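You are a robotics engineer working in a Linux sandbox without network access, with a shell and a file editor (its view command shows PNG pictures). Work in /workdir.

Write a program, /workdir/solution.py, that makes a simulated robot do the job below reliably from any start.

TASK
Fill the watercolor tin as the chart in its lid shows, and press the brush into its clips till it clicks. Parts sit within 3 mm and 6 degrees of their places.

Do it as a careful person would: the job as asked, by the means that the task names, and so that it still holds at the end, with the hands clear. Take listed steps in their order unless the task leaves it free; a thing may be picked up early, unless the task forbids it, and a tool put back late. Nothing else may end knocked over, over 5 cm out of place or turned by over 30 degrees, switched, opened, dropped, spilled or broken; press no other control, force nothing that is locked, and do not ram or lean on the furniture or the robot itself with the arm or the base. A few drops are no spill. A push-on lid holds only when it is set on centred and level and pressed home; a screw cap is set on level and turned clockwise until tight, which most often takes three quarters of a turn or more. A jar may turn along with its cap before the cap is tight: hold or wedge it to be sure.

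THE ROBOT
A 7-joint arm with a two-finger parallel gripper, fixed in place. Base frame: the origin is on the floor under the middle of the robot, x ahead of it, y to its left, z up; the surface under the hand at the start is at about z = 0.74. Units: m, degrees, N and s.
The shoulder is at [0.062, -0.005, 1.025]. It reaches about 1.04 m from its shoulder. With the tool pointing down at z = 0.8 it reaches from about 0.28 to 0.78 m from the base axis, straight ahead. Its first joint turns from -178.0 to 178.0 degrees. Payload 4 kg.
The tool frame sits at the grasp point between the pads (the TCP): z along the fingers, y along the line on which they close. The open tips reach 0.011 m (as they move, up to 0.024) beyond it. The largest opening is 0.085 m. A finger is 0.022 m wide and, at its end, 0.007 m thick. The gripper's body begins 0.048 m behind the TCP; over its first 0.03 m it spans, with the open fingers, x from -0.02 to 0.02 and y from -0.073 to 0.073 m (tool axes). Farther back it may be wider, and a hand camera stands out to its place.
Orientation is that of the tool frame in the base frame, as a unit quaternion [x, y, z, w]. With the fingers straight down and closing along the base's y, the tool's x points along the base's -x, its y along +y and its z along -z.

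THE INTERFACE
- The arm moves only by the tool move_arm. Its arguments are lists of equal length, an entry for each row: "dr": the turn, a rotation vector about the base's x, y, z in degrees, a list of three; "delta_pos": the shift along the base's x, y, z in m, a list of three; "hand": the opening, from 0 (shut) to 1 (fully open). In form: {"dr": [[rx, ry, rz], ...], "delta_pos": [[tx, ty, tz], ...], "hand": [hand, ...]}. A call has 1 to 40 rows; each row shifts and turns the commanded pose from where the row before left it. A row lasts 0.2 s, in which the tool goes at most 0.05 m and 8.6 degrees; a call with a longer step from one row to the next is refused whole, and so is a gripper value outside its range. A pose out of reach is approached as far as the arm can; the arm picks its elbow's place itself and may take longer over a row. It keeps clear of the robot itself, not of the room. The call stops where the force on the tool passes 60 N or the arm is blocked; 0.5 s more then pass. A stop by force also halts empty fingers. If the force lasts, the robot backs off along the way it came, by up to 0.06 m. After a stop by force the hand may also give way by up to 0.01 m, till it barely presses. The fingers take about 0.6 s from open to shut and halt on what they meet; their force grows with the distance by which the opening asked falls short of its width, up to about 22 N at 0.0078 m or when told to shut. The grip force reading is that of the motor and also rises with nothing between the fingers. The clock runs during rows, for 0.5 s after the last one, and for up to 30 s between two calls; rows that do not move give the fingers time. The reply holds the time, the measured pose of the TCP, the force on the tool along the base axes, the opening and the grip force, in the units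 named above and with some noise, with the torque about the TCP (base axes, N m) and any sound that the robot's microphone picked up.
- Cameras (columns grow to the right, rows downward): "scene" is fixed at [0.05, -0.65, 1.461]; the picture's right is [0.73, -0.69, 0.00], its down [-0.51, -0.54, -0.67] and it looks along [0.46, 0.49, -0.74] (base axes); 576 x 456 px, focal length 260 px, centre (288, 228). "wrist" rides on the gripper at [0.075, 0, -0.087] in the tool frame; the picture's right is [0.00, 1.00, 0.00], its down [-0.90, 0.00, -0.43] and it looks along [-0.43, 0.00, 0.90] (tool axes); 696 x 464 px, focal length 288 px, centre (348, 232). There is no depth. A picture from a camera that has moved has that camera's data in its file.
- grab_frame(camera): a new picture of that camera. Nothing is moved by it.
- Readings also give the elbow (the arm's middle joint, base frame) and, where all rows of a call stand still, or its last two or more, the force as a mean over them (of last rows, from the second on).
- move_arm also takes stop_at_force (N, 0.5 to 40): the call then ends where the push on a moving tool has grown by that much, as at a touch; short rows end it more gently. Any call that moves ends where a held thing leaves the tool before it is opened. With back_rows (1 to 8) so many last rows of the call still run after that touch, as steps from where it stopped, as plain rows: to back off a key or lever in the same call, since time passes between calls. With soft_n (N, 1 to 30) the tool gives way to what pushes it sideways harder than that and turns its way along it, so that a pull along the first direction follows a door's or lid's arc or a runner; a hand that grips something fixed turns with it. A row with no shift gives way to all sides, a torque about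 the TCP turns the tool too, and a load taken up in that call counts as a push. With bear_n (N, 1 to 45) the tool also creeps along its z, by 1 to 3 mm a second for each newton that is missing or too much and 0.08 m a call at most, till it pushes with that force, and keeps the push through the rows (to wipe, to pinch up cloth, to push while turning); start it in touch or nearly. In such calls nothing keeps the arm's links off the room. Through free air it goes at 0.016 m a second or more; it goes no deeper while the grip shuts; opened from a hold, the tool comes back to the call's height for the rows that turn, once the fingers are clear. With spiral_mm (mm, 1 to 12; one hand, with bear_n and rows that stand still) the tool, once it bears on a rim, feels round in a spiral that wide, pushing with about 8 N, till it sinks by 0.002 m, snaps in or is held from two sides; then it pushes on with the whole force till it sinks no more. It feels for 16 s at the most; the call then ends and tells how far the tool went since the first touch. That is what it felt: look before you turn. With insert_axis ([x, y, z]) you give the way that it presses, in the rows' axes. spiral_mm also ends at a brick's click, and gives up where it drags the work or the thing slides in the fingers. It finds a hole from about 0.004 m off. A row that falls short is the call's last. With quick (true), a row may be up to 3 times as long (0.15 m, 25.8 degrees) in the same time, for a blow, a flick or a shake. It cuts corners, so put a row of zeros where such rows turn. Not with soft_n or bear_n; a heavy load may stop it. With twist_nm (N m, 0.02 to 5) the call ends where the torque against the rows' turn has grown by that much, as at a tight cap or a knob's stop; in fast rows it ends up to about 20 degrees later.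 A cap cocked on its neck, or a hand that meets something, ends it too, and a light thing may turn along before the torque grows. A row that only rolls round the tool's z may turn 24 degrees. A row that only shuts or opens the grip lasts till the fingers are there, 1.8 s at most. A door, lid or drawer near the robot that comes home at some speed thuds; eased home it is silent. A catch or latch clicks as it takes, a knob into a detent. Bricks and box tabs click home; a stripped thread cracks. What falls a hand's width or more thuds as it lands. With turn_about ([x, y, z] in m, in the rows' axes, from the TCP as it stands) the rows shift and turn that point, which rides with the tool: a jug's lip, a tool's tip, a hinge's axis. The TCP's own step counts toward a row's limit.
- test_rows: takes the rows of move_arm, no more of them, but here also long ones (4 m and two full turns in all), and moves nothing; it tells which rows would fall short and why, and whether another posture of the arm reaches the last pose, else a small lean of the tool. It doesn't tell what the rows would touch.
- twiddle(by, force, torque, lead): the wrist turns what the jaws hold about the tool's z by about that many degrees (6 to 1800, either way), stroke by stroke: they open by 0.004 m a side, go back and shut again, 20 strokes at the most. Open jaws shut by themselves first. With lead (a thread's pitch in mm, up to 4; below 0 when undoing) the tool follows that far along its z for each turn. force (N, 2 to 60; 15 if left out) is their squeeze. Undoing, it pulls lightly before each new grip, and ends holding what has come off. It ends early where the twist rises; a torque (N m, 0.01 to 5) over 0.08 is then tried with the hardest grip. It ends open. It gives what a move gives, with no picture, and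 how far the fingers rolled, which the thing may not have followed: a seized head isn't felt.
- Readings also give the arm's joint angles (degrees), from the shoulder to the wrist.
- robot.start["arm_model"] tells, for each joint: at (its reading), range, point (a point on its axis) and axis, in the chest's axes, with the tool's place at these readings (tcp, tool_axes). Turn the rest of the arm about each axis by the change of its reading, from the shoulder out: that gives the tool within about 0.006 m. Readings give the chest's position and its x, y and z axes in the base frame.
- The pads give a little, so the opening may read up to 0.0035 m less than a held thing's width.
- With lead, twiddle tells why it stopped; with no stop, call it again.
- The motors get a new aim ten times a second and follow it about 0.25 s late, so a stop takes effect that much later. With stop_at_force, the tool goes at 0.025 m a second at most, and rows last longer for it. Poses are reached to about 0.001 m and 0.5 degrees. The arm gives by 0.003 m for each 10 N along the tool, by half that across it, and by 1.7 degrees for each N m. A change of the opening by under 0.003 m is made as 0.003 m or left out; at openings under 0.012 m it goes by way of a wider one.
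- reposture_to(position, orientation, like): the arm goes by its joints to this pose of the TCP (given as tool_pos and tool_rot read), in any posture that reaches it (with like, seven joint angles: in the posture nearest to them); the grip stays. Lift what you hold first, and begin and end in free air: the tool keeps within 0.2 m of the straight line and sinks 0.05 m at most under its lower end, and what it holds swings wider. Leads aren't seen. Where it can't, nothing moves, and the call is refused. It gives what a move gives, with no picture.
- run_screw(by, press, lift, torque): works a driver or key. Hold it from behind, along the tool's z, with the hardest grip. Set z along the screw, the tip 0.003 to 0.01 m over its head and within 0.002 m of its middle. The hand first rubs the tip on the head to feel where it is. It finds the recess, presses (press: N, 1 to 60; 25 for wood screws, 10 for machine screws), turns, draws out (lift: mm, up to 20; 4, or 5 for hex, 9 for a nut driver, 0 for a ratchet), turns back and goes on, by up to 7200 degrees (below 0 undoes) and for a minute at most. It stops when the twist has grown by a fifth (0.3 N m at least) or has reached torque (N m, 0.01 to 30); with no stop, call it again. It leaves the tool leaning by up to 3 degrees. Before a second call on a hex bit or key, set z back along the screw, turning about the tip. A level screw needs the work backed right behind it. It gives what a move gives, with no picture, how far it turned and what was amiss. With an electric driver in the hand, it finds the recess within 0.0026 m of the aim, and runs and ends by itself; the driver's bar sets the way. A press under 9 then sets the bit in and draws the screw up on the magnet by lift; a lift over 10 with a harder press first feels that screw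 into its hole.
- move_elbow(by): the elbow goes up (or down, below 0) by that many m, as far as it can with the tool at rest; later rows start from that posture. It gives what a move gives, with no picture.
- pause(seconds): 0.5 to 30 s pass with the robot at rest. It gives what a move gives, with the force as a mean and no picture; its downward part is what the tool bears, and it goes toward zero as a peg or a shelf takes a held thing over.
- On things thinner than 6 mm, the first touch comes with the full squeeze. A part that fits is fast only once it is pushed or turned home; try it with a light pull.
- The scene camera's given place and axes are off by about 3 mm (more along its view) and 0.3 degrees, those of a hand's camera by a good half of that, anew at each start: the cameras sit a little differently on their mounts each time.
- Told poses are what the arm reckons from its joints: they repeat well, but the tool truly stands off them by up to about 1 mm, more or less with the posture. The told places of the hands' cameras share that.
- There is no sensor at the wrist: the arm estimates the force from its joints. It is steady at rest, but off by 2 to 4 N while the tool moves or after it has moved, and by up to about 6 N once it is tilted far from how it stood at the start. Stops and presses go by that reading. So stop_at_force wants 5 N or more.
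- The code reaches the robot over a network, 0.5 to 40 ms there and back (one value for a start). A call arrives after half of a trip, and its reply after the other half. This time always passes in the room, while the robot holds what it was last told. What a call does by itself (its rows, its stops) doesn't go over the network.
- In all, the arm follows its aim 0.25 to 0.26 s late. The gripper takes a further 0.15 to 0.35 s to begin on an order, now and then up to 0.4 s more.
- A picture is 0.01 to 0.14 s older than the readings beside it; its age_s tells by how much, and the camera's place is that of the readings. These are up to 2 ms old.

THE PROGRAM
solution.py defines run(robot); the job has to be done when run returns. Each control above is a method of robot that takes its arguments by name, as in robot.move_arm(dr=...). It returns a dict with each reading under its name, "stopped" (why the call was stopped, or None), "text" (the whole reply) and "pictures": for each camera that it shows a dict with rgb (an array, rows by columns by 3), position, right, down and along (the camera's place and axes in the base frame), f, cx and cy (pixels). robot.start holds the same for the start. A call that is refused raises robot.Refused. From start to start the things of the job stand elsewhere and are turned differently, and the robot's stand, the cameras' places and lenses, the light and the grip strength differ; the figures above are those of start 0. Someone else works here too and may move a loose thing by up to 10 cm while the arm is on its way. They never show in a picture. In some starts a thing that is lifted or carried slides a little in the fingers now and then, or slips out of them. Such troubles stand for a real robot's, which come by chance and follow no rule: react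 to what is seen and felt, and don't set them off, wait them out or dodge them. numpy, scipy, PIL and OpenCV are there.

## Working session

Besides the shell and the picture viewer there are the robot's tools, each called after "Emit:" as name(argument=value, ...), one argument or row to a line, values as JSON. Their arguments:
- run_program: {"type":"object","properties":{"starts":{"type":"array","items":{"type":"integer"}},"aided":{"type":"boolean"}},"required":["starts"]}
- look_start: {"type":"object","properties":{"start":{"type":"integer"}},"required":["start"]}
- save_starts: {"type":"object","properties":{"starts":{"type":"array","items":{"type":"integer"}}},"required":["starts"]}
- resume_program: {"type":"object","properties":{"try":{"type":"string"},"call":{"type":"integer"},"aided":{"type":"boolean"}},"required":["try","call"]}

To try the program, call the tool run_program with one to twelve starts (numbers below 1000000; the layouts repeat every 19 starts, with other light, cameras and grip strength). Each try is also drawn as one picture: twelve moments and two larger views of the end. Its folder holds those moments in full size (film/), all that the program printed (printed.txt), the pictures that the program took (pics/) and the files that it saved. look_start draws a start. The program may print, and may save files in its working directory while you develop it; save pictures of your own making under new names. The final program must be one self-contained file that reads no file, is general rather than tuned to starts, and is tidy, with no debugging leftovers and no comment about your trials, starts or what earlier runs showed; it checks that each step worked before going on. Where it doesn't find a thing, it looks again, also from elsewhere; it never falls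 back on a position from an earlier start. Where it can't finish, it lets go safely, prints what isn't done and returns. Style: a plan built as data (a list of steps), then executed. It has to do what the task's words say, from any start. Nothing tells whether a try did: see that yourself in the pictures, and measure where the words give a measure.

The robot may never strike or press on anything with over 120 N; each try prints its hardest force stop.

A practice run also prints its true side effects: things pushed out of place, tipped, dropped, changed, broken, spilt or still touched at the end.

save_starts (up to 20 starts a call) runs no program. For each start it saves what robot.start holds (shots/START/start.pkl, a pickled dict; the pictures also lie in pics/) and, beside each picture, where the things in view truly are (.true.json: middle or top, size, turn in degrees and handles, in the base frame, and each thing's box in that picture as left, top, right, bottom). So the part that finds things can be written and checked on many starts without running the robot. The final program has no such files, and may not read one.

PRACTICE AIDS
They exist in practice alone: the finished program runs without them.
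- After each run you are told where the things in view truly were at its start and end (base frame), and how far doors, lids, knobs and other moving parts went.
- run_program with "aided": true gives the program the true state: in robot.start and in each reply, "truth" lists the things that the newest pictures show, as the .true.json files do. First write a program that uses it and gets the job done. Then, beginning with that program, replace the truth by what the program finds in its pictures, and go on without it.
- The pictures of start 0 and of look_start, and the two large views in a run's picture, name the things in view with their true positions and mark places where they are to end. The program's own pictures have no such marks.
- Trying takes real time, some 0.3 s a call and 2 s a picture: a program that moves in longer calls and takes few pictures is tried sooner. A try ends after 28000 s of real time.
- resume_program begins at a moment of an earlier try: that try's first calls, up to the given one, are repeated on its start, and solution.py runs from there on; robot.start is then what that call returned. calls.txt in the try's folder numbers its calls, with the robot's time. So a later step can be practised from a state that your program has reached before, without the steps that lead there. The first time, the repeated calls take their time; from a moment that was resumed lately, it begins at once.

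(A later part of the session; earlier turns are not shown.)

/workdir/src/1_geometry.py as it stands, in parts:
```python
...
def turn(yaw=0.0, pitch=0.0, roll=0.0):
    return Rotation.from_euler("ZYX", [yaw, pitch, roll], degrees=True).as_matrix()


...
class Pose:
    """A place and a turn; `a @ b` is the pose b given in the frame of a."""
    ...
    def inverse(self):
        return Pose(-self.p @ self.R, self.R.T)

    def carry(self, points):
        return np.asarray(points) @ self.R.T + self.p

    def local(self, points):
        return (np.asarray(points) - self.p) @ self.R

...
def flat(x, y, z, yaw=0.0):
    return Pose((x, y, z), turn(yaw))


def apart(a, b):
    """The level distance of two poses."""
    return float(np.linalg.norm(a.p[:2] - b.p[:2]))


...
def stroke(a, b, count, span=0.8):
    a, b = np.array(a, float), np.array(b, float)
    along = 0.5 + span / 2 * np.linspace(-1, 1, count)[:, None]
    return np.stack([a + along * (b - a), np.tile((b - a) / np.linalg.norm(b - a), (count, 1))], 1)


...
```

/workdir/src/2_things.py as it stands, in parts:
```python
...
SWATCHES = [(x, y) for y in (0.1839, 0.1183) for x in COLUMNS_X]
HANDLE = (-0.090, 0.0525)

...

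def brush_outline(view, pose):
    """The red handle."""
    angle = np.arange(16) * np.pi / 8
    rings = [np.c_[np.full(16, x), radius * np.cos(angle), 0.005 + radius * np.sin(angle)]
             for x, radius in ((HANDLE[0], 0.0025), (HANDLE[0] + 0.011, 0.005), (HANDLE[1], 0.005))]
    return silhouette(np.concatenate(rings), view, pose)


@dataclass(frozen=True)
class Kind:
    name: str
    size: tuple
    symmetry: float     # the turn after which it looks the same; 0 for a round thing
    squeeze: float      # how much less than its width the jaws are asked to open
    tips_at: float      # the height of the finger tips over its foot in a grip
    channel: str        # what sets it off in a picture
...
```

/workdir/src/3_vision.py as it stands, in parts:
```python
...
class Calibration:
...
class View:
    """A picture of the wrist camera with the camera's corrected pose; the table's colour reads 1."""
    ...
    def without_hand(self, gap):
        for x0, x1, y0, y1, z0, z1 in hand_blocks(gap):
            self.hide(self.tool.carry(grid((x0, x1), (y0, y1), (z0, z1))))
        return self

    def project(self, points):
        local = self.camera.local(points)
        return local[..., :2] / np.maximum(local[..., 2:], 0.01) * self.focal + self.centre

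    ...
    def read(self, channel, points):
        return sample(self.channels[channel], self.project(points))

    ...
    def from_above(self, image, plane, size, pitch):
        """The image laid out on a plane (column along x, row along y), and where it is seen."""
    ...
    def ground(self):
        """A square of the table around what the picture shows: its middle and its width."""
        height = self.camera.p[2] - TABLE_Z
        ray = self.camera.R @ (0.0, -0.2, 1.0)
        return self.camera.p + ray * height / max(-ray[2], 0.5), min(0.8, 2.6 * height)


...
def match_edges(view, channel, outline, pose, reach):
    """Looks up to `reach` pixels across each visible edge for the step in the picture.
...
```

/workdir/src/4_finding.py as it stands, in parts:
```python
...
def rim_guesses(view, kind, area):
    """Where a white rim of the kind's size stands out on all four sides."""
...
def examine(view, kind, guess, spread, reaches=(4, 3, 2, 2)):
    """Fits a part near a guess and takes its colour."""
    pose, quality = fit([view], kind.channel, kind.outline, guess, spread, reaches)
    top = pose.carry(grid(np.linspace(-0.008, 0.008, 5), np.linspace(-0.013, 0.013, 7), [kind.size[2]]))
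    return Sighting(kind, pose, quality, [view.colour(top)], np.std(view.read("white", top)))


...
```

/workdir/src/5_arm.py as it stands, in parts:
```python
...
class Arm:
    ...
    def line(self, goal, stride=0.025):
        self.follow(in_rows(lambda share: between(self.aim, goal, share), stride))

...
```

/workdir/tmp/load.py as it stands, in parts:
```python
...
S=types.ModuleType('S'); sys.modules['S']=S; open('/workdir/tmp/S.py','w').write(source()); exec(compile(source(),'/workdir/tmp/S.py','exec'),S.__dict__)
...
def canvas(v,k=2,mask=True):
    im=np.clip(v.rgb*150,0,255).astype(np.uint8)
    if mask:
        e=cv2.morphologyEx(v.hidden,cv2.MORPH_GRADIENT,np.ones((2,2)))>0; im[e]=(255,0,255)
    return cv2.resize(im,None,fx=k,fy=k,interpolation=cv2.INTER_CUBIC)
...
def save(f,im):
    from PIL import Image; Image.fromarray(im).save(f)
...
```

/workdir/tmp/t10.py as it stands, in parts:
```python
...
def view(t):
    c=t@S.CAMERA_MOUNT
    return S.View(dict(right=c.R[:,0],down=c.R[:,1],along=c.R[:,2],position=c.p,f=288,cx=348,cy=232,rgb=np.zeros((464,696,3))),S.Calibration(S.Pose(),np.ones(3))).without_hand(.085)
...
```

```bash
cd /workdir; cut -c1-220 runs/009_start0/log.txt
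```

```text
[27 t28 p13] survey tin [583.9 -34.9 740. ] [-87.7   0.    0. ] cal [ 0.1 -0.5  0.9] [ 0.1  0.  -0.1] [154. 122. 103.] loose 15 missing []
[27 t28 p13] == white watercolor pan
[27 t28 p13]   grasp [0, 0, 0, 0, 0, 0.006] r 0.537 room 39.0 cpu 0.0
[29 t38 p14]   seen [ 535.7 -260.1  748.6] 18.9 q 0.89 truth ([0.535, -0.26, 0.747], 19.0, 0) mis 0.05
[29 t38 p14]   grasp [0, 0, 0, 0, 0, 0.006] r 0.538 room 38.6 cpu 0.0
[34 t45 p14]   lower -0.7 drift [-0.   0.6] F 2.1
[38 t51 p15]   held change [-0.7 -0.1 -0.8] [-0.2  0.7  0. ] gap 0.038 mid [620.   84.7 780.6] truth ([0.62, 0.085, 0.78], 92.0, 1)
[45 t59 p15]     move_arm STOP stopped in row 8: the force on the tool changed by as much as was asked; the commanded pose now lies on the row's line, as far along as the tool got None [-0.9, -0.3, 2.2] [0.6204, 0.0855, 
[45 t59 p15]   lower 0.7 drift [-0.2 -0.1] F 2.2
[48 t62 p16]   in_place True [ 0.  -0.2  2. ] [ 0.2 -3.2 -0.1] q 0.82 truth ([0.621, 0.085, 0.753], 93.0, 0)
[48 t62 p16] == yellow watercolor pan
[48 t62 p16]   grasp [180, 0, 0, 0, 0, 0.006] r 0.405 room 44.8 cpu 0.0
[50 t66 p17]   seen [451.6 109.9 748.5] 164.0 q 1.0 truth ([0.451, 0.11, 0.747], -16.0, 0) mis 0.73
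[50 t66 p17]   grasp [180, 0, 0, 0, 0, 0.006] r 0.406 room 43.6 cpu 0.0
[53 t70 p17]   lower 0.4 drift [0.3 0.5] F 1.2
[57 t77 p18]   held change [ 0.7 -0.   0. ] [-0.1 -1.5  0. ] gap 0.038 mid [621.1  49.  780. ] truth ([0.621, 0.049, 0.779], 92.0, 0)
[61 t82 p18]     move_arm STOP stopped in row 8: the force on the tool changed by as much as was asked; the commanded pose now lies on the row's line, as far along as the tool got None [-0.1, -0.3, 1.9] [0.6218, 0.0504, 
[61 t82 p18]   lower 1.3 drift [-0.3 -0.3] F 1.9
[64 t84 p19]   in_place True [-0.7 -0.3  2.3] [ 0.1 -0.5  0.1] q 1.0 truth ([0.621, 0.05, 0.753], 92.0, 0)
[64 t84 p19] == orange watercolor pan
[64 t84 p19]   grasp [270, 21, 0, 0, 0, 0.006] r 0.796 room 42.1 cpu 0.0
[66 t90 p20]   seen [ 827.1 -228.   748.7] 39.5 q 1.0 truth ([0.827, -0.228, 0.747], -141.0, 0) mis 0.43
[66 t90 p20]   grasp [270, 21, 0, 0, 0, 0.006] r 0.797 room 43.2 cpu 0.0
[70 t95 p20]   lower -0.6 drift [-0.6  0.2] F 1.9
[72 t98 p20]   ASIDE
[74 t101 p21]   held change [-0.  -0.1  0.4] [ 0.1 -0.   0.5] gap 0.0261 mid [ 581.5 -274.2  779.8] truth ([0.582, -0.274, 0.778], -151.0, 0)
[76 t104 p21]     move_arm STOP stopped in row 6: the force on the tool changed by as much as was asked; the commanded pose now lies on the row's line, as far along as the tool got None [-0.7, -0.5, 2.0] [0.5779, -0.2671
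[76 t104 p21]   lower 2.7 drift [0.1 0.2] F 2.0
[78 t107 p21]   grasp [0, 0, 0, 0, 0, 0.006] r 0.585 room 22.2 cpu 0.0
[80 t110 p22]   seen [ 582.  -273.9  748.7] 28.7 q 1.0 truth ([0.582, -0.274, 0.747], -151.0, 0) mis 0.38
[80 t110 p22]   grasp [0, 0, 0, 0, 0, 0.006] r 0.585 room 22.8 cpu 0.0
[83 t114 p22]   lower -1.3 drift [-0.4 -0.5] F 1.7
[87 t121 p23]   held change [ 0.3 -0.  -0.7] [-0.  1. -0.] gap 0.038 mid [622.6  14.1 779.3] truth ([0.623, 0.014, 0.778], 93.0, 0)
[91 t126 p23]     move_arm STOP stopped in row 8: the force on the tool changed by as much as was asked; the commanded pose now lies on the row's line, as far along as the tool got None [-0.4, 0.6, 1.6] [0.6231, 0.0164, 
[91 t126 p23]   lower 1.3 drift [-0.1  0.3] F 1.6
[94 t128 p24]   in_place True [ 0.  -0.2  2. ] [ 0.3  1.3 -0.1] q 1.0 truth ([0.623, 0.015, 0.753], 93.0, 0)
[94 t128 p24] == red watercolor pan
[94 t128 p24]   grasp [180, 0, 0, 0, 0, 0.006] r 0.546 room 23.2 cpu 0.0
[96 t131 p25]   SEARCH [0.5794064  0.17003494 0.74748447]
[99 t134 p26]   grasp [180, 0, 0, 0, 0, 0.006] r 0.546 room 24.6 cpu 0.0
[101 t138 p27]   seen [579.2 171.4 748.4] 151.5 q 1.0 truth ([0.579, 0.171, 0.747], 151.0, 0) mis 0.03
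[101 t138 p27]   grasp [180, 0, 0, 0, 0, 0.006] r 0.546 room 24.8 cpu 0.0
[107 t145 p27]   lower -0.2 drift [0.  0.4] F 2.3
[111 t150 p28]   held change [ 0.7 -0.   0.1] [ 0.  -1.3 -0. ] gap 0.038 mid [624.2 -19.5 780.9] truth ([0.624, -0.02, 0.78], 92.0, 0)
[113 t153 p28]   lower 1.0 drift [0.4 0.3] F 3.7
[116 t156 p29]   in_place True [-0.3  0.3  1.9] [ 0.   2.4 -0. ] q 1.0 truth ([0.625, -0.02, 0.753], 93.0, 0)
[116 t156 p29] == pink watercolor pan
[116 t156 p29]   grasp [0, 10, 0, 0, 0, 0.006] r 0.742 room 54.8 cpu 0.0
[118 t162 p30]   seen [670.6 421.6 748.6] 70.1 q 1.0 truth ([0.671, 0.422, 0.747], -110.0, 0) mis 0.11
[118 t162 p30]   grasp [0, 10, 0, 0, 0, 0.006] r 0.743 room 53.7 cpu 0.0
[126 t171 p30]   lower -0.9 drift [-0.3 -0.6] F 0.6
[130 t180 p31]   held change [-0.6 -0.   0.9] [0.4 1.6 0.1] gap 0.0383 mid [625.6 -54.8 781.2] truth ([0.626, -0.055, 0.78], 93.0, 0)
[137 t188 p31]     move_arm STOP stopped in row 8: the force on the tool changed by as much as was asked; the commanded pose now lies on the row's line, as far along as the tool got None [-0.2, 0.2, 2.3] [0.626, -0.0506,
[137 t188 p31]   lower 1.7 drift [-0.1  0.3] F 2.3
[140 t191 p32]   in_place True [-0.4 -0.1  2.3] [0.3 2.9 0.1] q 1.0 truth ([0.626, -0.055, 0.753], 93.0, 0)
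[140 t191 p32] == purple watercolor pan
[140 t191 p32]   grasp [180, 0, 0, 0, 0, 0.006] r 0.553 room 15.4 cpu 0.0
[142 t193 p33]   seen [ 453.7 -395.   748.6] 104.5 q 1.0 truth ([0.454, -0.395, 0.747], -76.0, 0) mis 0.06
[142 t193 p33]   grasp [180, 0, 0, 0, 0, 0.006] r 0.553 room 14.7 cpu 0.0
[147 t200 p33]   lower -0.6 drift [-0.1  0.6] F 1.5
[151 t206 p34]   held change [ 0.9 -0.  -0.3] [ 0.4 -0.6 -0.1] gap 0.038 mid [626.5 -88.9 780. ] truth ([0.627, -0.089, 0.779], -87.0, 1)
[158 t214 p34]   lower 1.5 drift [0.3 0.1] F 3.2
[161 t216 p35]   in_place True [0.2 0.4 2.2] [-0.1  2.   0.3] q 1.0 truth ([0.628, -0.09, 0.753], -88.0, 0)
[161 t216 p35] == blue watercolor pan
[161 t216 p35]   grasp [0, 0, 0, 0, 0, 0.006] r 0.63 room 53.6 cpu 0.0
[163 t220 p36]   seen [ 586.1 -355.5  748.6] 35.7 q 1.0 truth ([0.586, -0.356, 0.747], 36.0, 0) mis 0.3
[163 t220 p36]   grasp [0, 0, 0, 0, 0, 0.006] r 0.63 room 55.2 cpu 0.0
[168 t227 p36]   lower -0.1 drift [0.2 0.1] F 1.6
[172 t234 p37]   held change [-0.2  0.  -0.3] [0.2 1.6 0. ] gap 0.038 mid [537.3  81.5 780.3] truth ([0.537, 0.081, 0.78], 93.0, 0)
[179 t242 p37]     move_arm STOP stopped in row 8: the force on the tool changed by as much as was asked; the commanded pose now lies on the row's line, as far along as the tool got None [0.0, -1.3, 2.3] [0.5378, 0.0813,
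[179 t242 p37]   lower 1.5 drift [-0.4  0.1] F 2.3
[182 t244 p38]   in_place True [-0.2 -0.3  2.4] [-0.  -1.7 -0.1] q 1.0 truth ([0.538, 0.082, 0.753], 92.0, 0)
[182 t244 p38] == teal watercolor pan
[182 t244 p38]   grasp [0, 0, 0, 0, 0, 0.006] r 0.363 room 57.0 cpu 0.0
[184 t247 p39]   seen [414.6 -96.5 748.7] 72.1 q 1.0 truth ([0.414, -0.097, 0.747], 72.0, 0) mis 0.22
[184 t247 p39]   grasp [0, 0, 0, 0, 0, 0.006] r 0.364 room 56.2 cpu 0.0
[187 t251 p39]   lower -0.6 drift [ 0.1 -0. ] F 1.2
[191 t256 p40]   held change [-0.   0.  -0.8] [0.  1.1 0. ] gap 0.038 mid [539.8  46.8 778.9] truth ([0.54, 0.047, 0.778], 92.0, 0)
[198 t264 p40]     move_arm STOP stopped in row 8: the force on the tool changed by as much as was asked; the commanded pose now lies on the row's line, as far along as the tool got None [0.8, -0.4, 1.5] [0.5393, 0.0464,
[198 t264 p40]   lower 1.2 drift [-0.3  0. ] F 1.5
[201 t267 p41]   in_place True [-0.5 -0.4  2.4] [-0.1 -1.7  0. ] q 1.0 truth ([0.539, 0.047, 0.753], 92.0, 0)
[201 t267 p41] == green watercolor pan
[201 t267 p41]   grasp [0, 0, 0, 0, 0, 0.006] r 0.668 room 133.0 cpu 0.0
[203 t271 p42]   seen [ 556.8 -453.9  748.6] 20.3 q 1.0 truth ([0.556, -0.454, 0.747], 20.0, 0) mis 0.35
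[203 t271 p42]   grasp [0, 0, 0, 0, 0, 0.006] r 0.668 room 133.2 cpu 0.0
[207 t276 p42]   lower -0.3 drift [ 0.3 -0.4] F 2.0
[211 t283 p43]   held change [ 0.1 -0.  -0.6] [0.1 0.9 0. ] gap 0.038 mid [541.1  10.9 780. ] truth ([0.541, 0.011, 0.779], -87.0, 1)
[214 t287 p43]   lower 1.0 drift [-0.4  0.2] F 2.5
[217 t290 p44]   in_place True [ 0.1 -0.4  2.1] [ 0.3  2.1 -0. ] q 1.0 truth ([0.541, 0.011, 0.753], -87.0, 0)
[217 t290 p44] == brown watercolor pan
[217 t290 p44]   grasp [180, 0, 0, 0, 0, 0.006] r 0.68 room 9.4 cpu 0.0
[219 t292 p45]   seen [717.6 171.6 748.4] 59.7 q 1.0 truth ([0.718, 0.172, 0.747], -120.0, 0) mis 0.23
[219 t292 p45]   grasp [180, 0, 0, 0, 0, 0.006] r 0.679 room 10.8 cpu 0.0
[223 t298 p45]   lower -0.7 drift [ 0.3 -0.3] F 1.5
[227 t304 p46]   held change [ 0.3 -0.  -0.1] [ 0.1 -1.4 -0. ] gap 0.038 mid [542.5 -23.5 779.5] truth ([0.542, -0.024, 0.779], -88.0, 0)
[231 t309 p46]     move_arm STOP stopped in row 8: the force on the tool changed by as much as was asked; the commanded pose now lies on the row's line, as far along as the tool got None [0.0, 0.7, 2.0] [0.5426, -0.0232,
[231 t309 p46]   lower 1.2 drift [-0.2  0.2] F 2.0
[234 t311 p47]   in_place True [ 0.1 -0.1  1.7] [0.1 1.6 0. ] q 1.0 truth ([0.543, -0.024, 0.753], -87.0, 0)
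[234 t311 p47] == grey watercolor pan
[234 t311 p47]   grasp [180, 0, 0, 0, 0, 0.006] r 0.635 room 16.8 cpu 0.0
[236 t314 p48]   seen [ 656.6 -228.2  748.7] 147.9 q 1.0 truth ([0.656, -0.228, 0.747], -32.0, 0) mis 0.18
[236 t314 p48]   grasp [180, 0, 0, 0, 0, 0.006] r 0.635 room 16.7 cpu 0.1
[239 t318 p48]   lower -0.5 drift [ 0.3 -0.2] F 1.4
[243 t323 p49]   held change [ 0.2 -0.  -0.3] [ 0.1 -1.5 -0. ] gap 0.038 mid [544.  -58.7 780.1] truth ([0.544, -0.059, 0.779], -88.0, 0)
[247 t328 p49]     move_arm STOP stopped in row 8: the force on the tool changed by as much as was asked; the commanded pose now lies on the row's line, as far along as the tool got None [0.3, -0.6, 1.7] [0.5441, -0.0581
[247 t328 p49]   lower 1.5 drift [0.  0.2] F 1.7
[250 t331 p50]   in_place True [ 0.4 -0.3  2.3] [-0.1  1.3  0.1] q 1.0 truth ([0.544, -0.058, 0.753], -88.0, 0)
[250 t331 p50] == black watercolor pan
[250 t331 p50]   grasp [0, 0, 0, 0, 0, 0.006] r 0.626 room 50.7 cpu 0.0
[252 t335 p51]   seen [638.3 240.1 748.1] 45.8 q 1.0 truth ([0.638, 0.24, 0.747], -134.0, 0) mis 0.01
[252 t335 p51]   grasp [0, 0, 0, 0, 0, 0.006] r 0.626 room 51.6 cpu 0.0
[258 t343 p51]   lower -0.7 drift [-0.   0.1] F 1.7
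[262 t349 p52]   held change [-0.7  0.   0.4] [ 0.   1.4 -0. ] gap 0.038 mid [545.5 -93.3 781.5] truth ([0.546, -0.093, 0.781], 92.0, 0)
[268 t356 p52]     move_arm STOP stopped in row 8: the force on the tool changed by as much as was asked; the commanded pose now lies on the row's line, as far along as the tool got None [0.6, -0.5, 2.1] [0.5463, -0.0934
[268 t356 p52]   lower 1.1 drift [0.5 0.3] F 2.1
[271 t359 p53]   in_place True [-0.1  0.4  1.8] [-0.   2.3 -0. ] q 1.0 truth ([0.546, -0.093, 0.753], 92.0, 0)
[271 t359 p53] == yellow lifting sponge
[271 t359 p53]   grasp [0, 0, 0, 0, 0, 0.006] r 0.536 room 118.7 cpu 0.0
[273 t365 p54]   seen [541.9 238.3 749.5] 97.2 q 0.9 truth ([0.542, 0.238, 0.749], 97.0, 0) mis False
[273 t365 p54]   grasp [0, 0, 0, 0, 0, 0.006] r 0.538 room 118.3 cpu 0.0
[277 t370 p54]   lower -0.2 drift [-0.7  0.4] F 2.6
[281 t378 p55]   held change [ 0.  -0.  -1.1] [ 0.1 -1.3  0. ] gap 0.0261 mid [ 546.7 -147.9  780.7] truth ([0.547, -0.149, 0.781], -88.0, 0)
[284 t382 p55]   lower -0.0 drift [-0.4 -0. ] F 2.0
[287 t384 p56]   in_place True [-0.  -0.5  2.5] [ 0.2 -0.4  0.1] q 0.74 truth ([0.548, -0.148, 0.754], -87.0, 0)
[287 t384 p56] == small mixing cup
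[287 t384 p56]   grasp [315, 0, 0, 0, 0, 0.006] r 0.487 room 508.6 cpu 0.0
[289 t387 p57]   seen [ 388.3 -366.4  749.2] 45.0 q 0.97 truth ([0.388, -0.366, 0.749], -96.0, 0) mis False
[289 t387 p57]   grasp [270, 0, 0, 0, 0, 0.006] r 0.487 room 508.1 cpu 0.0
[294 t393 p57]   lower -0.7 drift [ 0.3 -0.3] F 1.6
[298 t400 p58]   held change [-0.6  0.  -0. ] [ 0.   1.5 -0. ] gap 0.036 mid [ 629.3 -143.3  781.9] truth ([0.629, -0.144, 0.782], -139.0, 0)
[301 t404 p58]   lower 0.6 drift [0.5 0.1] F 3.2
[304 t406 p59]   in_place True [0.1 0.4 0.4] [0.  1.3 0.6] q 0.94 truth ([0.63, -0.144, 0.754], -138.0, 0)
[304 t406 p59] == watercolor brush
[304 t406 p59]   grasp [0, 6, 8, 0, 0, 0.006] r 0.749 room 374.6 cpu 0.0
[306 t408 p60]   seen [ 714.1 -373.   753.8] -77.3 q 0.97 truth ([0.715, -0.376, 0.754], -77.0, 11) mis False
[306 t408 p60]   grasp [0, 6, 8, 0, 0, 0.006] r 0.749 room 371.9 cpu 0.0
[309 t412 p60]   lower -0.4 drift [0.6 0.1] F 3.0
[313 t419 p61]   held change [-0.2 -0.  -1.4] [0.1 1.  0. ] gap 0.0099 mid [582.9  -4.9 776.6] truth ([0.583, -0.008, 0.778], -88.0, 1)
[320 t426 p61]   lower -0.3 drift [-0.6 -0.2] F 0.9
[334 t439 p61]   lower 1.8 drift [ 0.4 -0. ] F 5.9
[347 t449 p61]   SETBACK it does not click
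[349 t451 p61] == watercolor brush
[349 t451 p61]   SEARCH [ 0.58338522 -0.00489787  0.75235789]
[352 t456 p62]   grasp [0, 0, 0, 0, 0, 0.006] r 0.522 room -0.6 cpu 0.6
[354 t460 p63]   seen [583.5  -4.2 753.9] -87.5 q 0.97 truth ([0.584, -0.009, 0.757], -88.0, 15) mis False
[354 t460 p63]   grasp [0, 0, 0, 0, 0, 0.006] r 0.521 room -0.6 cpu 0.6
[357 t465 p63]     move_arm STOP stopped in row 7: the force on the tool changed by as much as was asked; the commanded pose now lies on the row's line, as far along as the tool got None [-0.4, -0.3, 2.3] [0.584, -0.0046
[357 t465 p63]   lower 2.5 drift [ 0.5 -0.4] F 2.3
[361 t468 p64]   held change [-0.8 -0.1 -0.4] [-0.   1.4  0. ] gap 0.0096 mid [582.8  -4.  777.6] truth ([0.583, -0.009, 0.781], -88.0, 15)
[363 t471 p64]   lower -0.3 drift [-0.   0.1] F 1.9
[380 t486 p64]   lower 1.2 drift [1.4 0.4] F 5.2
[394 t497 p64]   SETBACK it does not click
[396 t499 p64] == watercolor brush
[396 t499 p64]   SEARCH [ 0.58300833 -0.0041491   0.75236809]
[399 t503 p65]   grasp [0, 0, 0, 0, 0, 0.006] r 0.522 room -0.6 cpu 0.6
[401 t508 p66]   seen [583.7  -6.3 753.9] -87.4 q 0.94 truth ([0.584, -0.011, 0.757], -88.0, 45) mis False
[401 t508 p66]   grasp [0, 0, 0, 0, 0, 0.006] r 0.522 room -0.6 cpu 0.6
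[404 t513 p66]     move_arm STOP stopped in row 7: the force on the tool changed by as much as was asked; the commanded pose now lies on the row's line, as far along as the tool got None [0.3, -1.2, 3.1] [0.5843, -0.0055
[404 t513 p66]   lower 2.5 drift [0.6 0.8] F 3.1
[408 t516 p67]   held change [-0.8 -0.  -0.7] [0.  1.7 0. ] gap 0.0096 mid [581.7  -4.8 777.5] truth ([0.582, -0.01, 0.781], -88.0, 45)
[415 t523 p67]   lower -0.3 drift [-0.   0.3] F 1.8
[431 t538 p67]   lower 0.7 drift [-0.1  0.5] F 1.9
[444 t548 p67]   SETBACK it does not click
[446 t550 p67] == watercolor brush
[446 t550 p67]   SEARCH [ 0.58227526 -0.00473223  0.75319539]
[449 t555 p68]   grasp [0, 0, 0, 0, 0, 0.006] r 0.522 room -0.6 cpu 0.6
[451 t559 p69]   seen [583.7  -5.3 753.9] -87.5 q 0.97 truth ([0.584, -0.01, 0.757], -88.0, 45) mis False
[451 t559 p69]   grasp [0, 0, 0, 0, 0, 0.006] r 0.522 room -0.6 cpu 0.6
[455 t565 p69]     move_arm STOP stopped in row 7: the force on the tool changed by as much as was asked; the commanded pose now lies on the row's line, as far along as the tool got None [-0.2, 0.5, 2.5] [0.5842, -0.0052
[455 t565 p69]   lower 2.7 drift [0.5 0.1] F 2.5
[459 t568 p70]   held change [-1.1 -0.  -0.4] [-0.1  1.7  0. ] gap 0.0096 mid [582.8  -3.7 778. ] truth ([0.583, -0.009, 0.782], -88.0, 46)
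[466 t575 p70]   lower -0.2 drift [-0.9 -0.1] F 1.8
[483 t591 p70]     move_arm STOP stopped in row 6: the force on the tool changed by as much as was asked; the commanded pose now lies on the row's line, as far along as the tool got None [0.0, 0.0, 2.7] [0.5827, -0.005, 
[483 t591 p70]   lower 1.4 drift [-0.5  0.1] F 2.7
[497 t601 p70]   SETBACK it does not click
[499 t604 p70] == watercolor brush
[499 t604 p70]   SEARCH [ 0.58267448 -0.00461999  0.7524522 ]
[502 t608 p71]   grasp [0, 0, 0, 0, 0, 0.006] r 0.522 room -0.6 cpu 0.6
[504 t612 p72]   seen [583.3  -5.4 753.9] -87.4 q 1.0 truth ([0.584, -0.01, 0.757], -88.0, 45) mis False
[504 t612 p72]   grasp [0, 0, 0, 0, 0, 0.006] r 0.521 room -0.7 cpu 0.6
[509 t619 p72]     move_arm STOP stopped in row 7: the force on the tool changed by as much as was asked; the commanded pose now lies on the row's line, as far along as the tool got None [0.8, 0.8, 2.5] [0.5833, -0.0054,
[509 t619 p72]   lower 2.8 drift [-0.  0.] F 2.5
[513 t622 p73]   held change [-1.3 -0.1 -0.3] [0.2 1.7 0. ] gap 0.0096 mid [582.2  -3.4 777.8] truth ([0.582, -0.009, 0.782], -87.0, 44)
[520 t630 p73]   lower 0.3 drift [-0.4  0.6] F 0.6
[536 t644 p73]   lower 1.0 drift [0.2 0.4] F 3.0
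[549 t654 p73]   SETBACK it does not click
[551 t656 p73] == watercolor brush
[551 t656 p73]   SEARCH [ 0.58271388 -0.00431395  0.75287799]
[554 t661 p74]   grasp [0, 0, 0, 0, 0, 0.006] r 0.522 room -0.6 cpu 0.6
[556 t665 p75]   seen [583.5  -5.1 753.9] -87.4 q 0.94 truth ([0.584, -0.009, 0.757], -88.0, 45) mis False
[556 t665 p75]   grasp [0, 0, 0, 0, 0, 0.006] r 0.522 room -0.6 cpu 0.6
[560 t671 p75]     move_arm STOP stopped in row 7: the force on the tool changed by as much as was asked; the commanded pose now lies on the row's line, as far along as the tool got None [0.2, -0.1, 2.6] [0.5833, -0.0051
[560 t671 p75]   lower 2.7 drift [-0.2  0. ] F 2.6
[564 t674 p76]   held change [-1.  -0.1 -0.4] [-0.1  1.7  0. ] gap 0.0096 mid [582.5  -2.8 777.1] truth ([0.583, -0.008, 0.781], -88.0, 44)
[569 t679 p76]   lower -0.3 drift [ 0.3 -0.1] F 1.6
[584 t693 p76]     move_arm STOP stopped in row 6: the force on the tool changed by as much as was asked; the commanded pose now lies on the row's line, as far along as the tool got None [-0.1, 0.3, 2.1] [0.5837, -0.0046
[584 t693 p76]   lower 1.9 drift [0.6 0.2] F 2.1
[598 t704 p76]   SETBACK it does not click
[601 t709 p76] END cpu 30.499620909
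```

View /workdir/runs/009_start0/film.png

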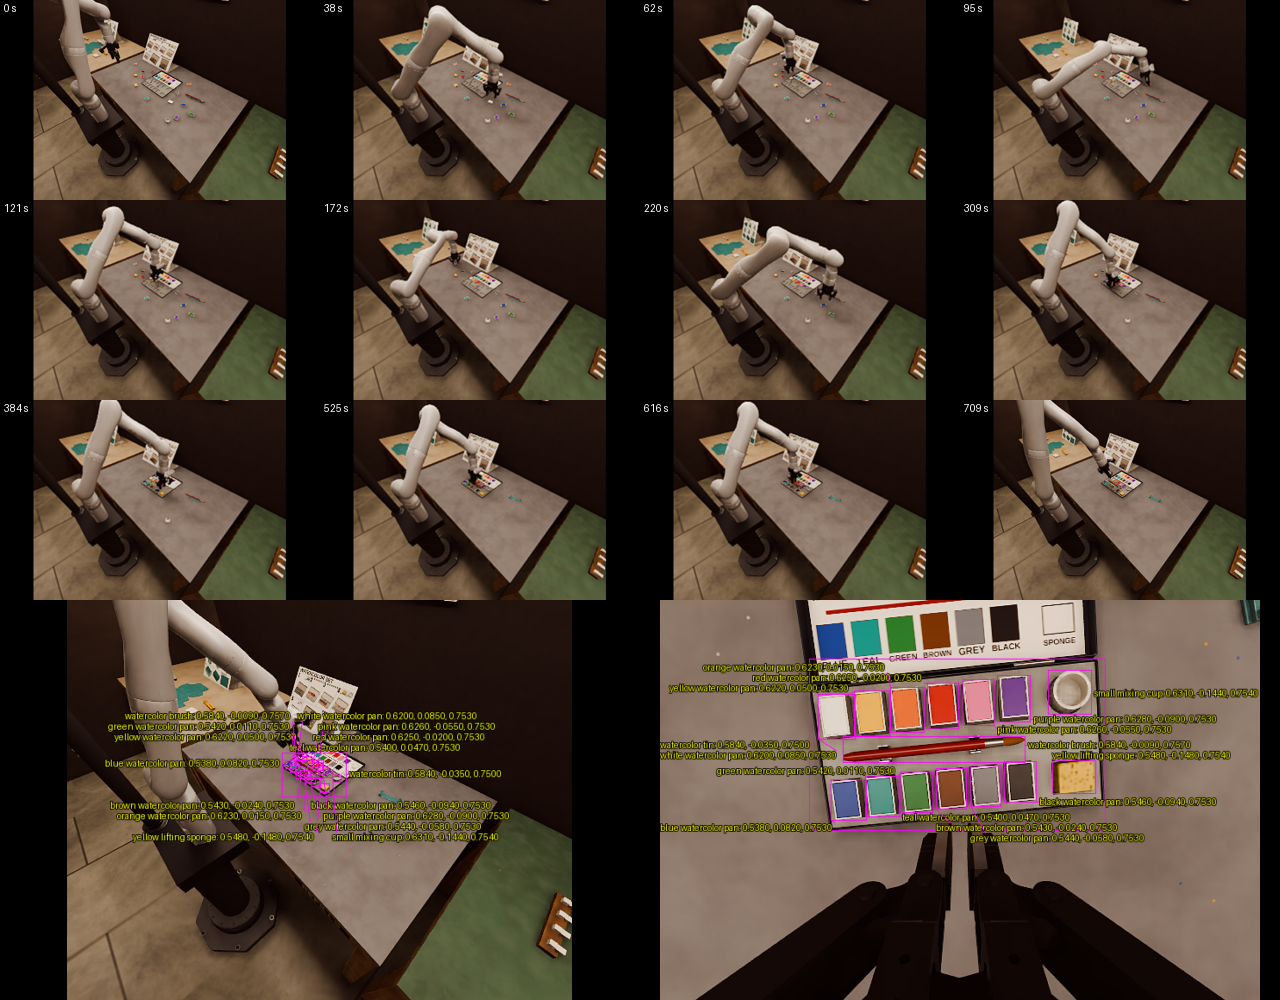

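```bash
cd /workdir/tmp; cat >> load.py <<'EOF'
def recs(run):
    d=pickle.load(open(f'/workdir/runs/{run}/rec.pkl','rb')); cal=S.Calibration(S.Pose(*d['cal'][:2]),d['cal'][2])
    for r in d['rec']: r['cal']=cal; r['chart']=d['chart']; r['run']=run
    return d['rec']
def rview(r):
    p=dict(r['pic']); p['rgb']=cv2.imdecode(p['rgb'],1); return S.View(p,S.Pose(*r['tool']),r['cal'])
def tpose(t):
    return S.flat(t['centre'][0],t['centre'][1],t['centre'][2]-t['size'][2]/2,t.get('yaw',0))
NAMES=[n + ' watercolor pan' for n in 'white yellow orange red pink purple blue teal green brown grey black'.split()] + ['yellow lifting sponge', 'small mixing cup', 'watercolor brush']
EOF
cat > t12.py <<'EOF'
from load import *
R=recs('009_start0'); ims=[]
for r in R:
    if r['n'] in (59,60,61,62,63):
        v=rview(r); t=r['truth'].get('watercolor brush')
        if not t: continue
        P=tpose(t)
        im,_=v.from_above(np.clip(v.rgb*170,0,255).astype(np.uint8),P@S.Pose((0,0,.005)),(1600,200),0.000125)
        for x in range(-90,91,10): cv2.line(im,(800+x*8,0),(800+x*8,30),(0,255,0),1); cv2.putText(im,str(x),(790+x*8,45),0,.45,(0,255,0),1)
        ims.append(im); print(r['n'],r['tag'],np.round(P.local(v.camera.p),3))
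save('a.png',np.vstack(ims))
ims=[]
for r in R:
    if r['tag']=='observe' and r['n'] in (14,17,20,22,25,27,36,42,45): ims.append(canvas(rview(r),1,False)[100:400,100:600])
save('b.png',np.vstack([np.hstack(ims[k:k+3]) for k in (0,3,6)]))
EOF
python3 t12.py
```

```text
59 check [-0.174 -0.044  0.187]
60 observe [ 0.062 -0.018  0.19 ]
61 held [0.061 0.    0.121]
62 observe [-0.005 -0.029  0.257]
63 observe [0.074 0.001 0.18 ]
```

View /workdir/tmp/a.png

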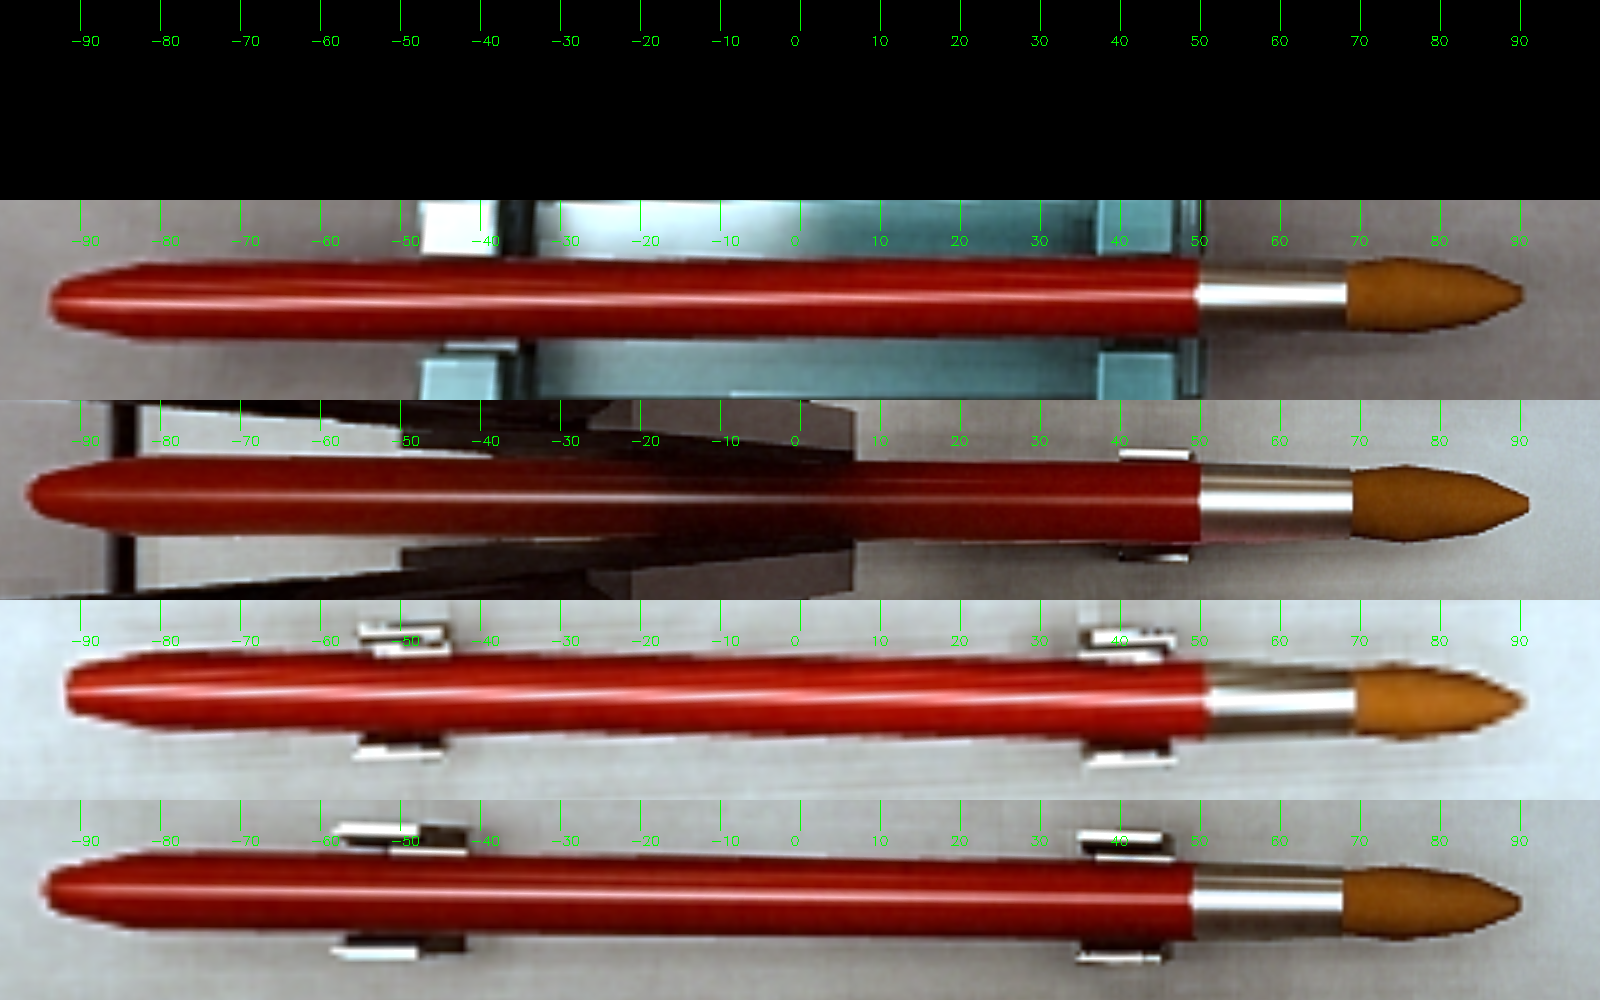

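View /workdir/tmp/b.png

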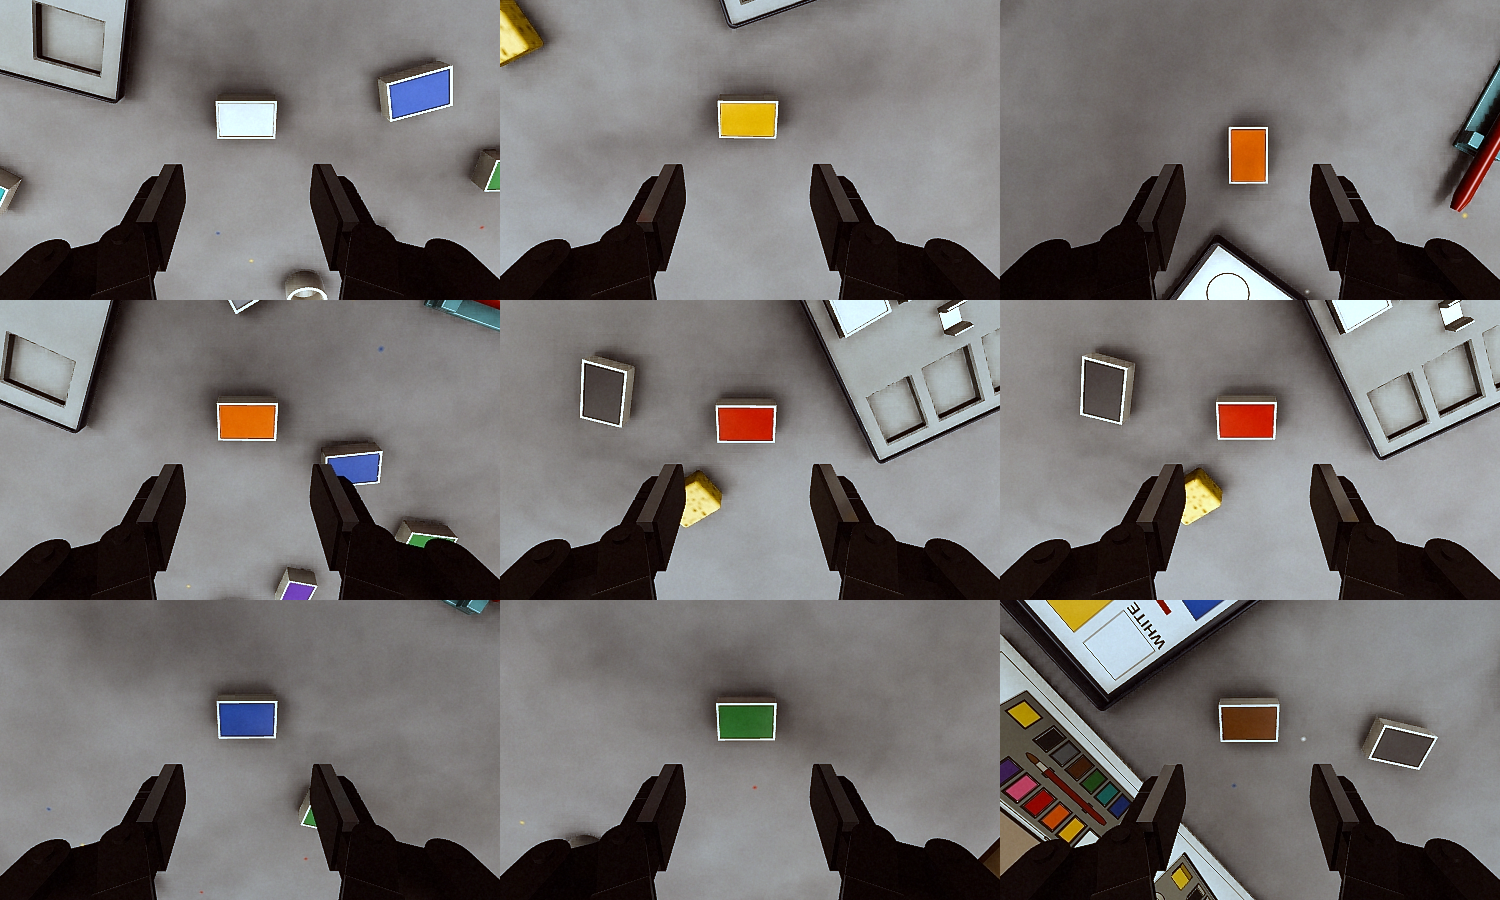

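```bash
cd /workdir; cat > tmp/ed.py <<'EOF'
def sub(f,*pairs):
    f='/workdir/src/'+f; s=open(f).read()
    for a,b in pairs:
        assert a in s,(f,a); s=s.replace(a,b)
    open(f,'w').write(s)
def cut(f,a,b,new):
    f='/workdir/src/'+f; s=open(f).read(); i=s.index(a); j=s.index(b,i) if b else len(s)
    open(f,'w').write(s[:i]+new+s[j:])
EOF
cd tmp; python3 - <<'EOF'
from ed import *
cut('2_things.py','def brush_outline','@dataclass(frozen','''def brush_outline(view, pose):
    """The sides and ends of the red handle, and the root of the bristles beyond the ferrule."""
    _, y, z = pose.local(view.camera.p) - (0.0, 0.0, 0.005)
    facing = Pose((0.0, 0.0, 0.005), turn(roll=math.degrees(math.atan2(-y, z))))
    butt, ferrule = HANDLE
    edges = [stroke((butt + 0.011, -0.005, 0), (ferrule, -0.005, 0), 20, 0.95),
             stroke((ferrule, 0.005, 0), (butt + 0.011, 0.005, 0), 20, 0.95),
             stroke((butt, 0.002, 0.0018), (butt, -0.002, 0.0018), 6, 0.5),
             stroke((ferrule, -0.003, 0.0046), (ferrule, 0.003, 0.0046), 8),
             stroke((BRISTLES_X, 0.003, 0.004), (BRISTLES_X, -0.003, 0.004), 6)]
    edges = np.concatenate(edges)
    return np.stack([facing.carry(edges[:, 0]), edges[:, 1] @ facing.R.T], 1)


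''')
sub('2_things.py',("HANDLE = (-0.090, 0.0525)","HANDLE = (-0.090, 0.0502)\nBRISTLES_X = 0.0686"))
EOF
cat > t13.py <<'EOF'
from load import *
R=recs('009_start0')
for r in R:
    t=r['truth'].get('watercolor brush')
    if t and r['n']>=60:
        v=rview(r); P=tpose(t)
        if r['tag']!='held': v.without_hand(r['gap'])
        s=S.examine(v,S.BRUSH,P@S.Pose((.003,0,0)),(3,3,1,.5,.5,4),(8,5,3,2)); o=S.brush_outline(v,s.pose); m=S.match_edges(v,'red',o,s.pose,3)
        e=np.where(m[3],((m[2]-v.project(s.pose.carry(m[0])))*m[1]).sum(1),np.nan); x=m[0][:,0]
        print(r['n'],r['tag'],np.round((P.inverse()@s.pose).p*1000,1),round(s.quality,2),[np.round(np.nanmedian(e[k]),2) if k.any() else None for k in (x==-.09,x==S.HANDLE[1],x==S.BRISTLES_X,(x>-.09)&(x<.05))])
r=[r for r in R if r['n']==25][0]; v=rview(r).without_hand(r['gap']); P=tpose(r['truth']['red watercolor pan'])
for g in S.rim_guesses(v,S.PAN,v.ground()):
    if S.apart(g,P)<.03: s=S.examine(v,S.PAN,g,(3,3,.7,.5,.5,8)); print((P.inverse()@g).p,g.yaw,P.yaw,(P.inverse()@s.pose).p,s.quality,s.mottle,s.colour)
print(np.round(r['chart'][:12],2))
EOF
python3 t13.py 2>&1 | grep -v Warn
```

```text
  print(r['n'],r['tag'],np.round((P.inverse()@s.pose).p*1000,1),round(s.quality,2),[np.round(np.nanmedian(e[k]),2) if k.any() else None for k in (x==-.09,x==S.HANDLE[1],x==S.BRISTLES_X,(x>-.09)&(x<.05))])
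60 observe [-0.3 -0.3  0.9] 0.98 [np.float64(-0.28), np.float64(-0.1), np.float64(-0.08), np.float64(0.26)]
61 held [ 0.2 -0.1 -0.4] 0.77 [None, None, None, np.float64(0.51)]
62 observe [-0.5 -0.5  0.5] 0.97 [np.float64(-0.26), np.float64(-0.12), np.float64(0.05), np.float64(0.39)]
63 observe [-0.7 -0.3  0.6] 0.97 [None, None, None, np.float64(0.47)]
64 held [-2.  -0.   0.1] 0.6 [np.float64(-0.11), np.float64(nan), np.float64(nan), np.float64(0.53)]
65 observe [-0.4 -0.7  0. ] 0.97 [np.float64(-0.1), np.float64(-0.05), np.float64(-0.03), np.float64(0.39)]
66 observe [-0.7 -0.1  0.7] 0.88 [np.float64(-0.28), np.float64(-0.11), np.float64(0.01), np.float64(0.33)]
67 held [-2.9 -0.1  0.1] 0.65 [np.float64(-0.15), np.float64(nan), np.float64(nan), np.float64(0.59)]
68 observe [-0.6 -0.7  0.4] 0.97 [None, None, None, np.float64(0.35)]
69 observe [-0.7 -0.1  0.7] 0.93 [np.float64(-0.28), np.float64(-0.01), np.float64(0.08), np.float64(0.43)]
70 held [-2.8 -0.1  0.1] 0.6 [np.float64(-0.13), np.float64(nan), np.float64(nan), np.float64(0.63)]
71 observe [-0.4 -0.5  0.6] 0.95 [np.float64(-0.24), np.float64(-0.01), np.float64(0.13), np.float64(0.37)]
72 observe [-0.6 -0.4  0.6] 0.97 [np.float64(-0.26), np.float64(0.01), np.float64(0.1), np.float64(0.51)]
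73 held [-3.1  0.4  0. ] 0.62 [np.float64(-0.13), np.float64(nan), np.float64(nan), np.float64(0.62)]
74 observe [ 0.5 -0.4  0.6] 0.97 [np.float64(-0.22), np.float64(0.12), np.float64(0.37), np.float64(0.39)]
75 observe [ 0.1 -0.3  0.7] 0.9 [np.float64(-0.26), np.float64(-0.0), np.float64(0.1), np.float64(0.43)]
76 held [-3.1 -0.3  0.2] 0.62 [np.float64(-0.13), np.float64(nan), np.float64(nan), np.float64(0.6)]
[[1.6  1.82 2.  ]
 [1.65 1.49 0.89]
 [1.65 0.94 0.43]
 [1.49 0.23 0.  ]
 [1.6  1.14 1.47]
 [0.78 0.45 1.26]
 [0.29 0.64 1.49]
 [0.32 1.34 1.39]
 [0.42 1.11 0.46]
 [0.95 0.49 0.1 ]
 [1.03 1.11 1.21]
 [0.33 0.25 0.24]]
```

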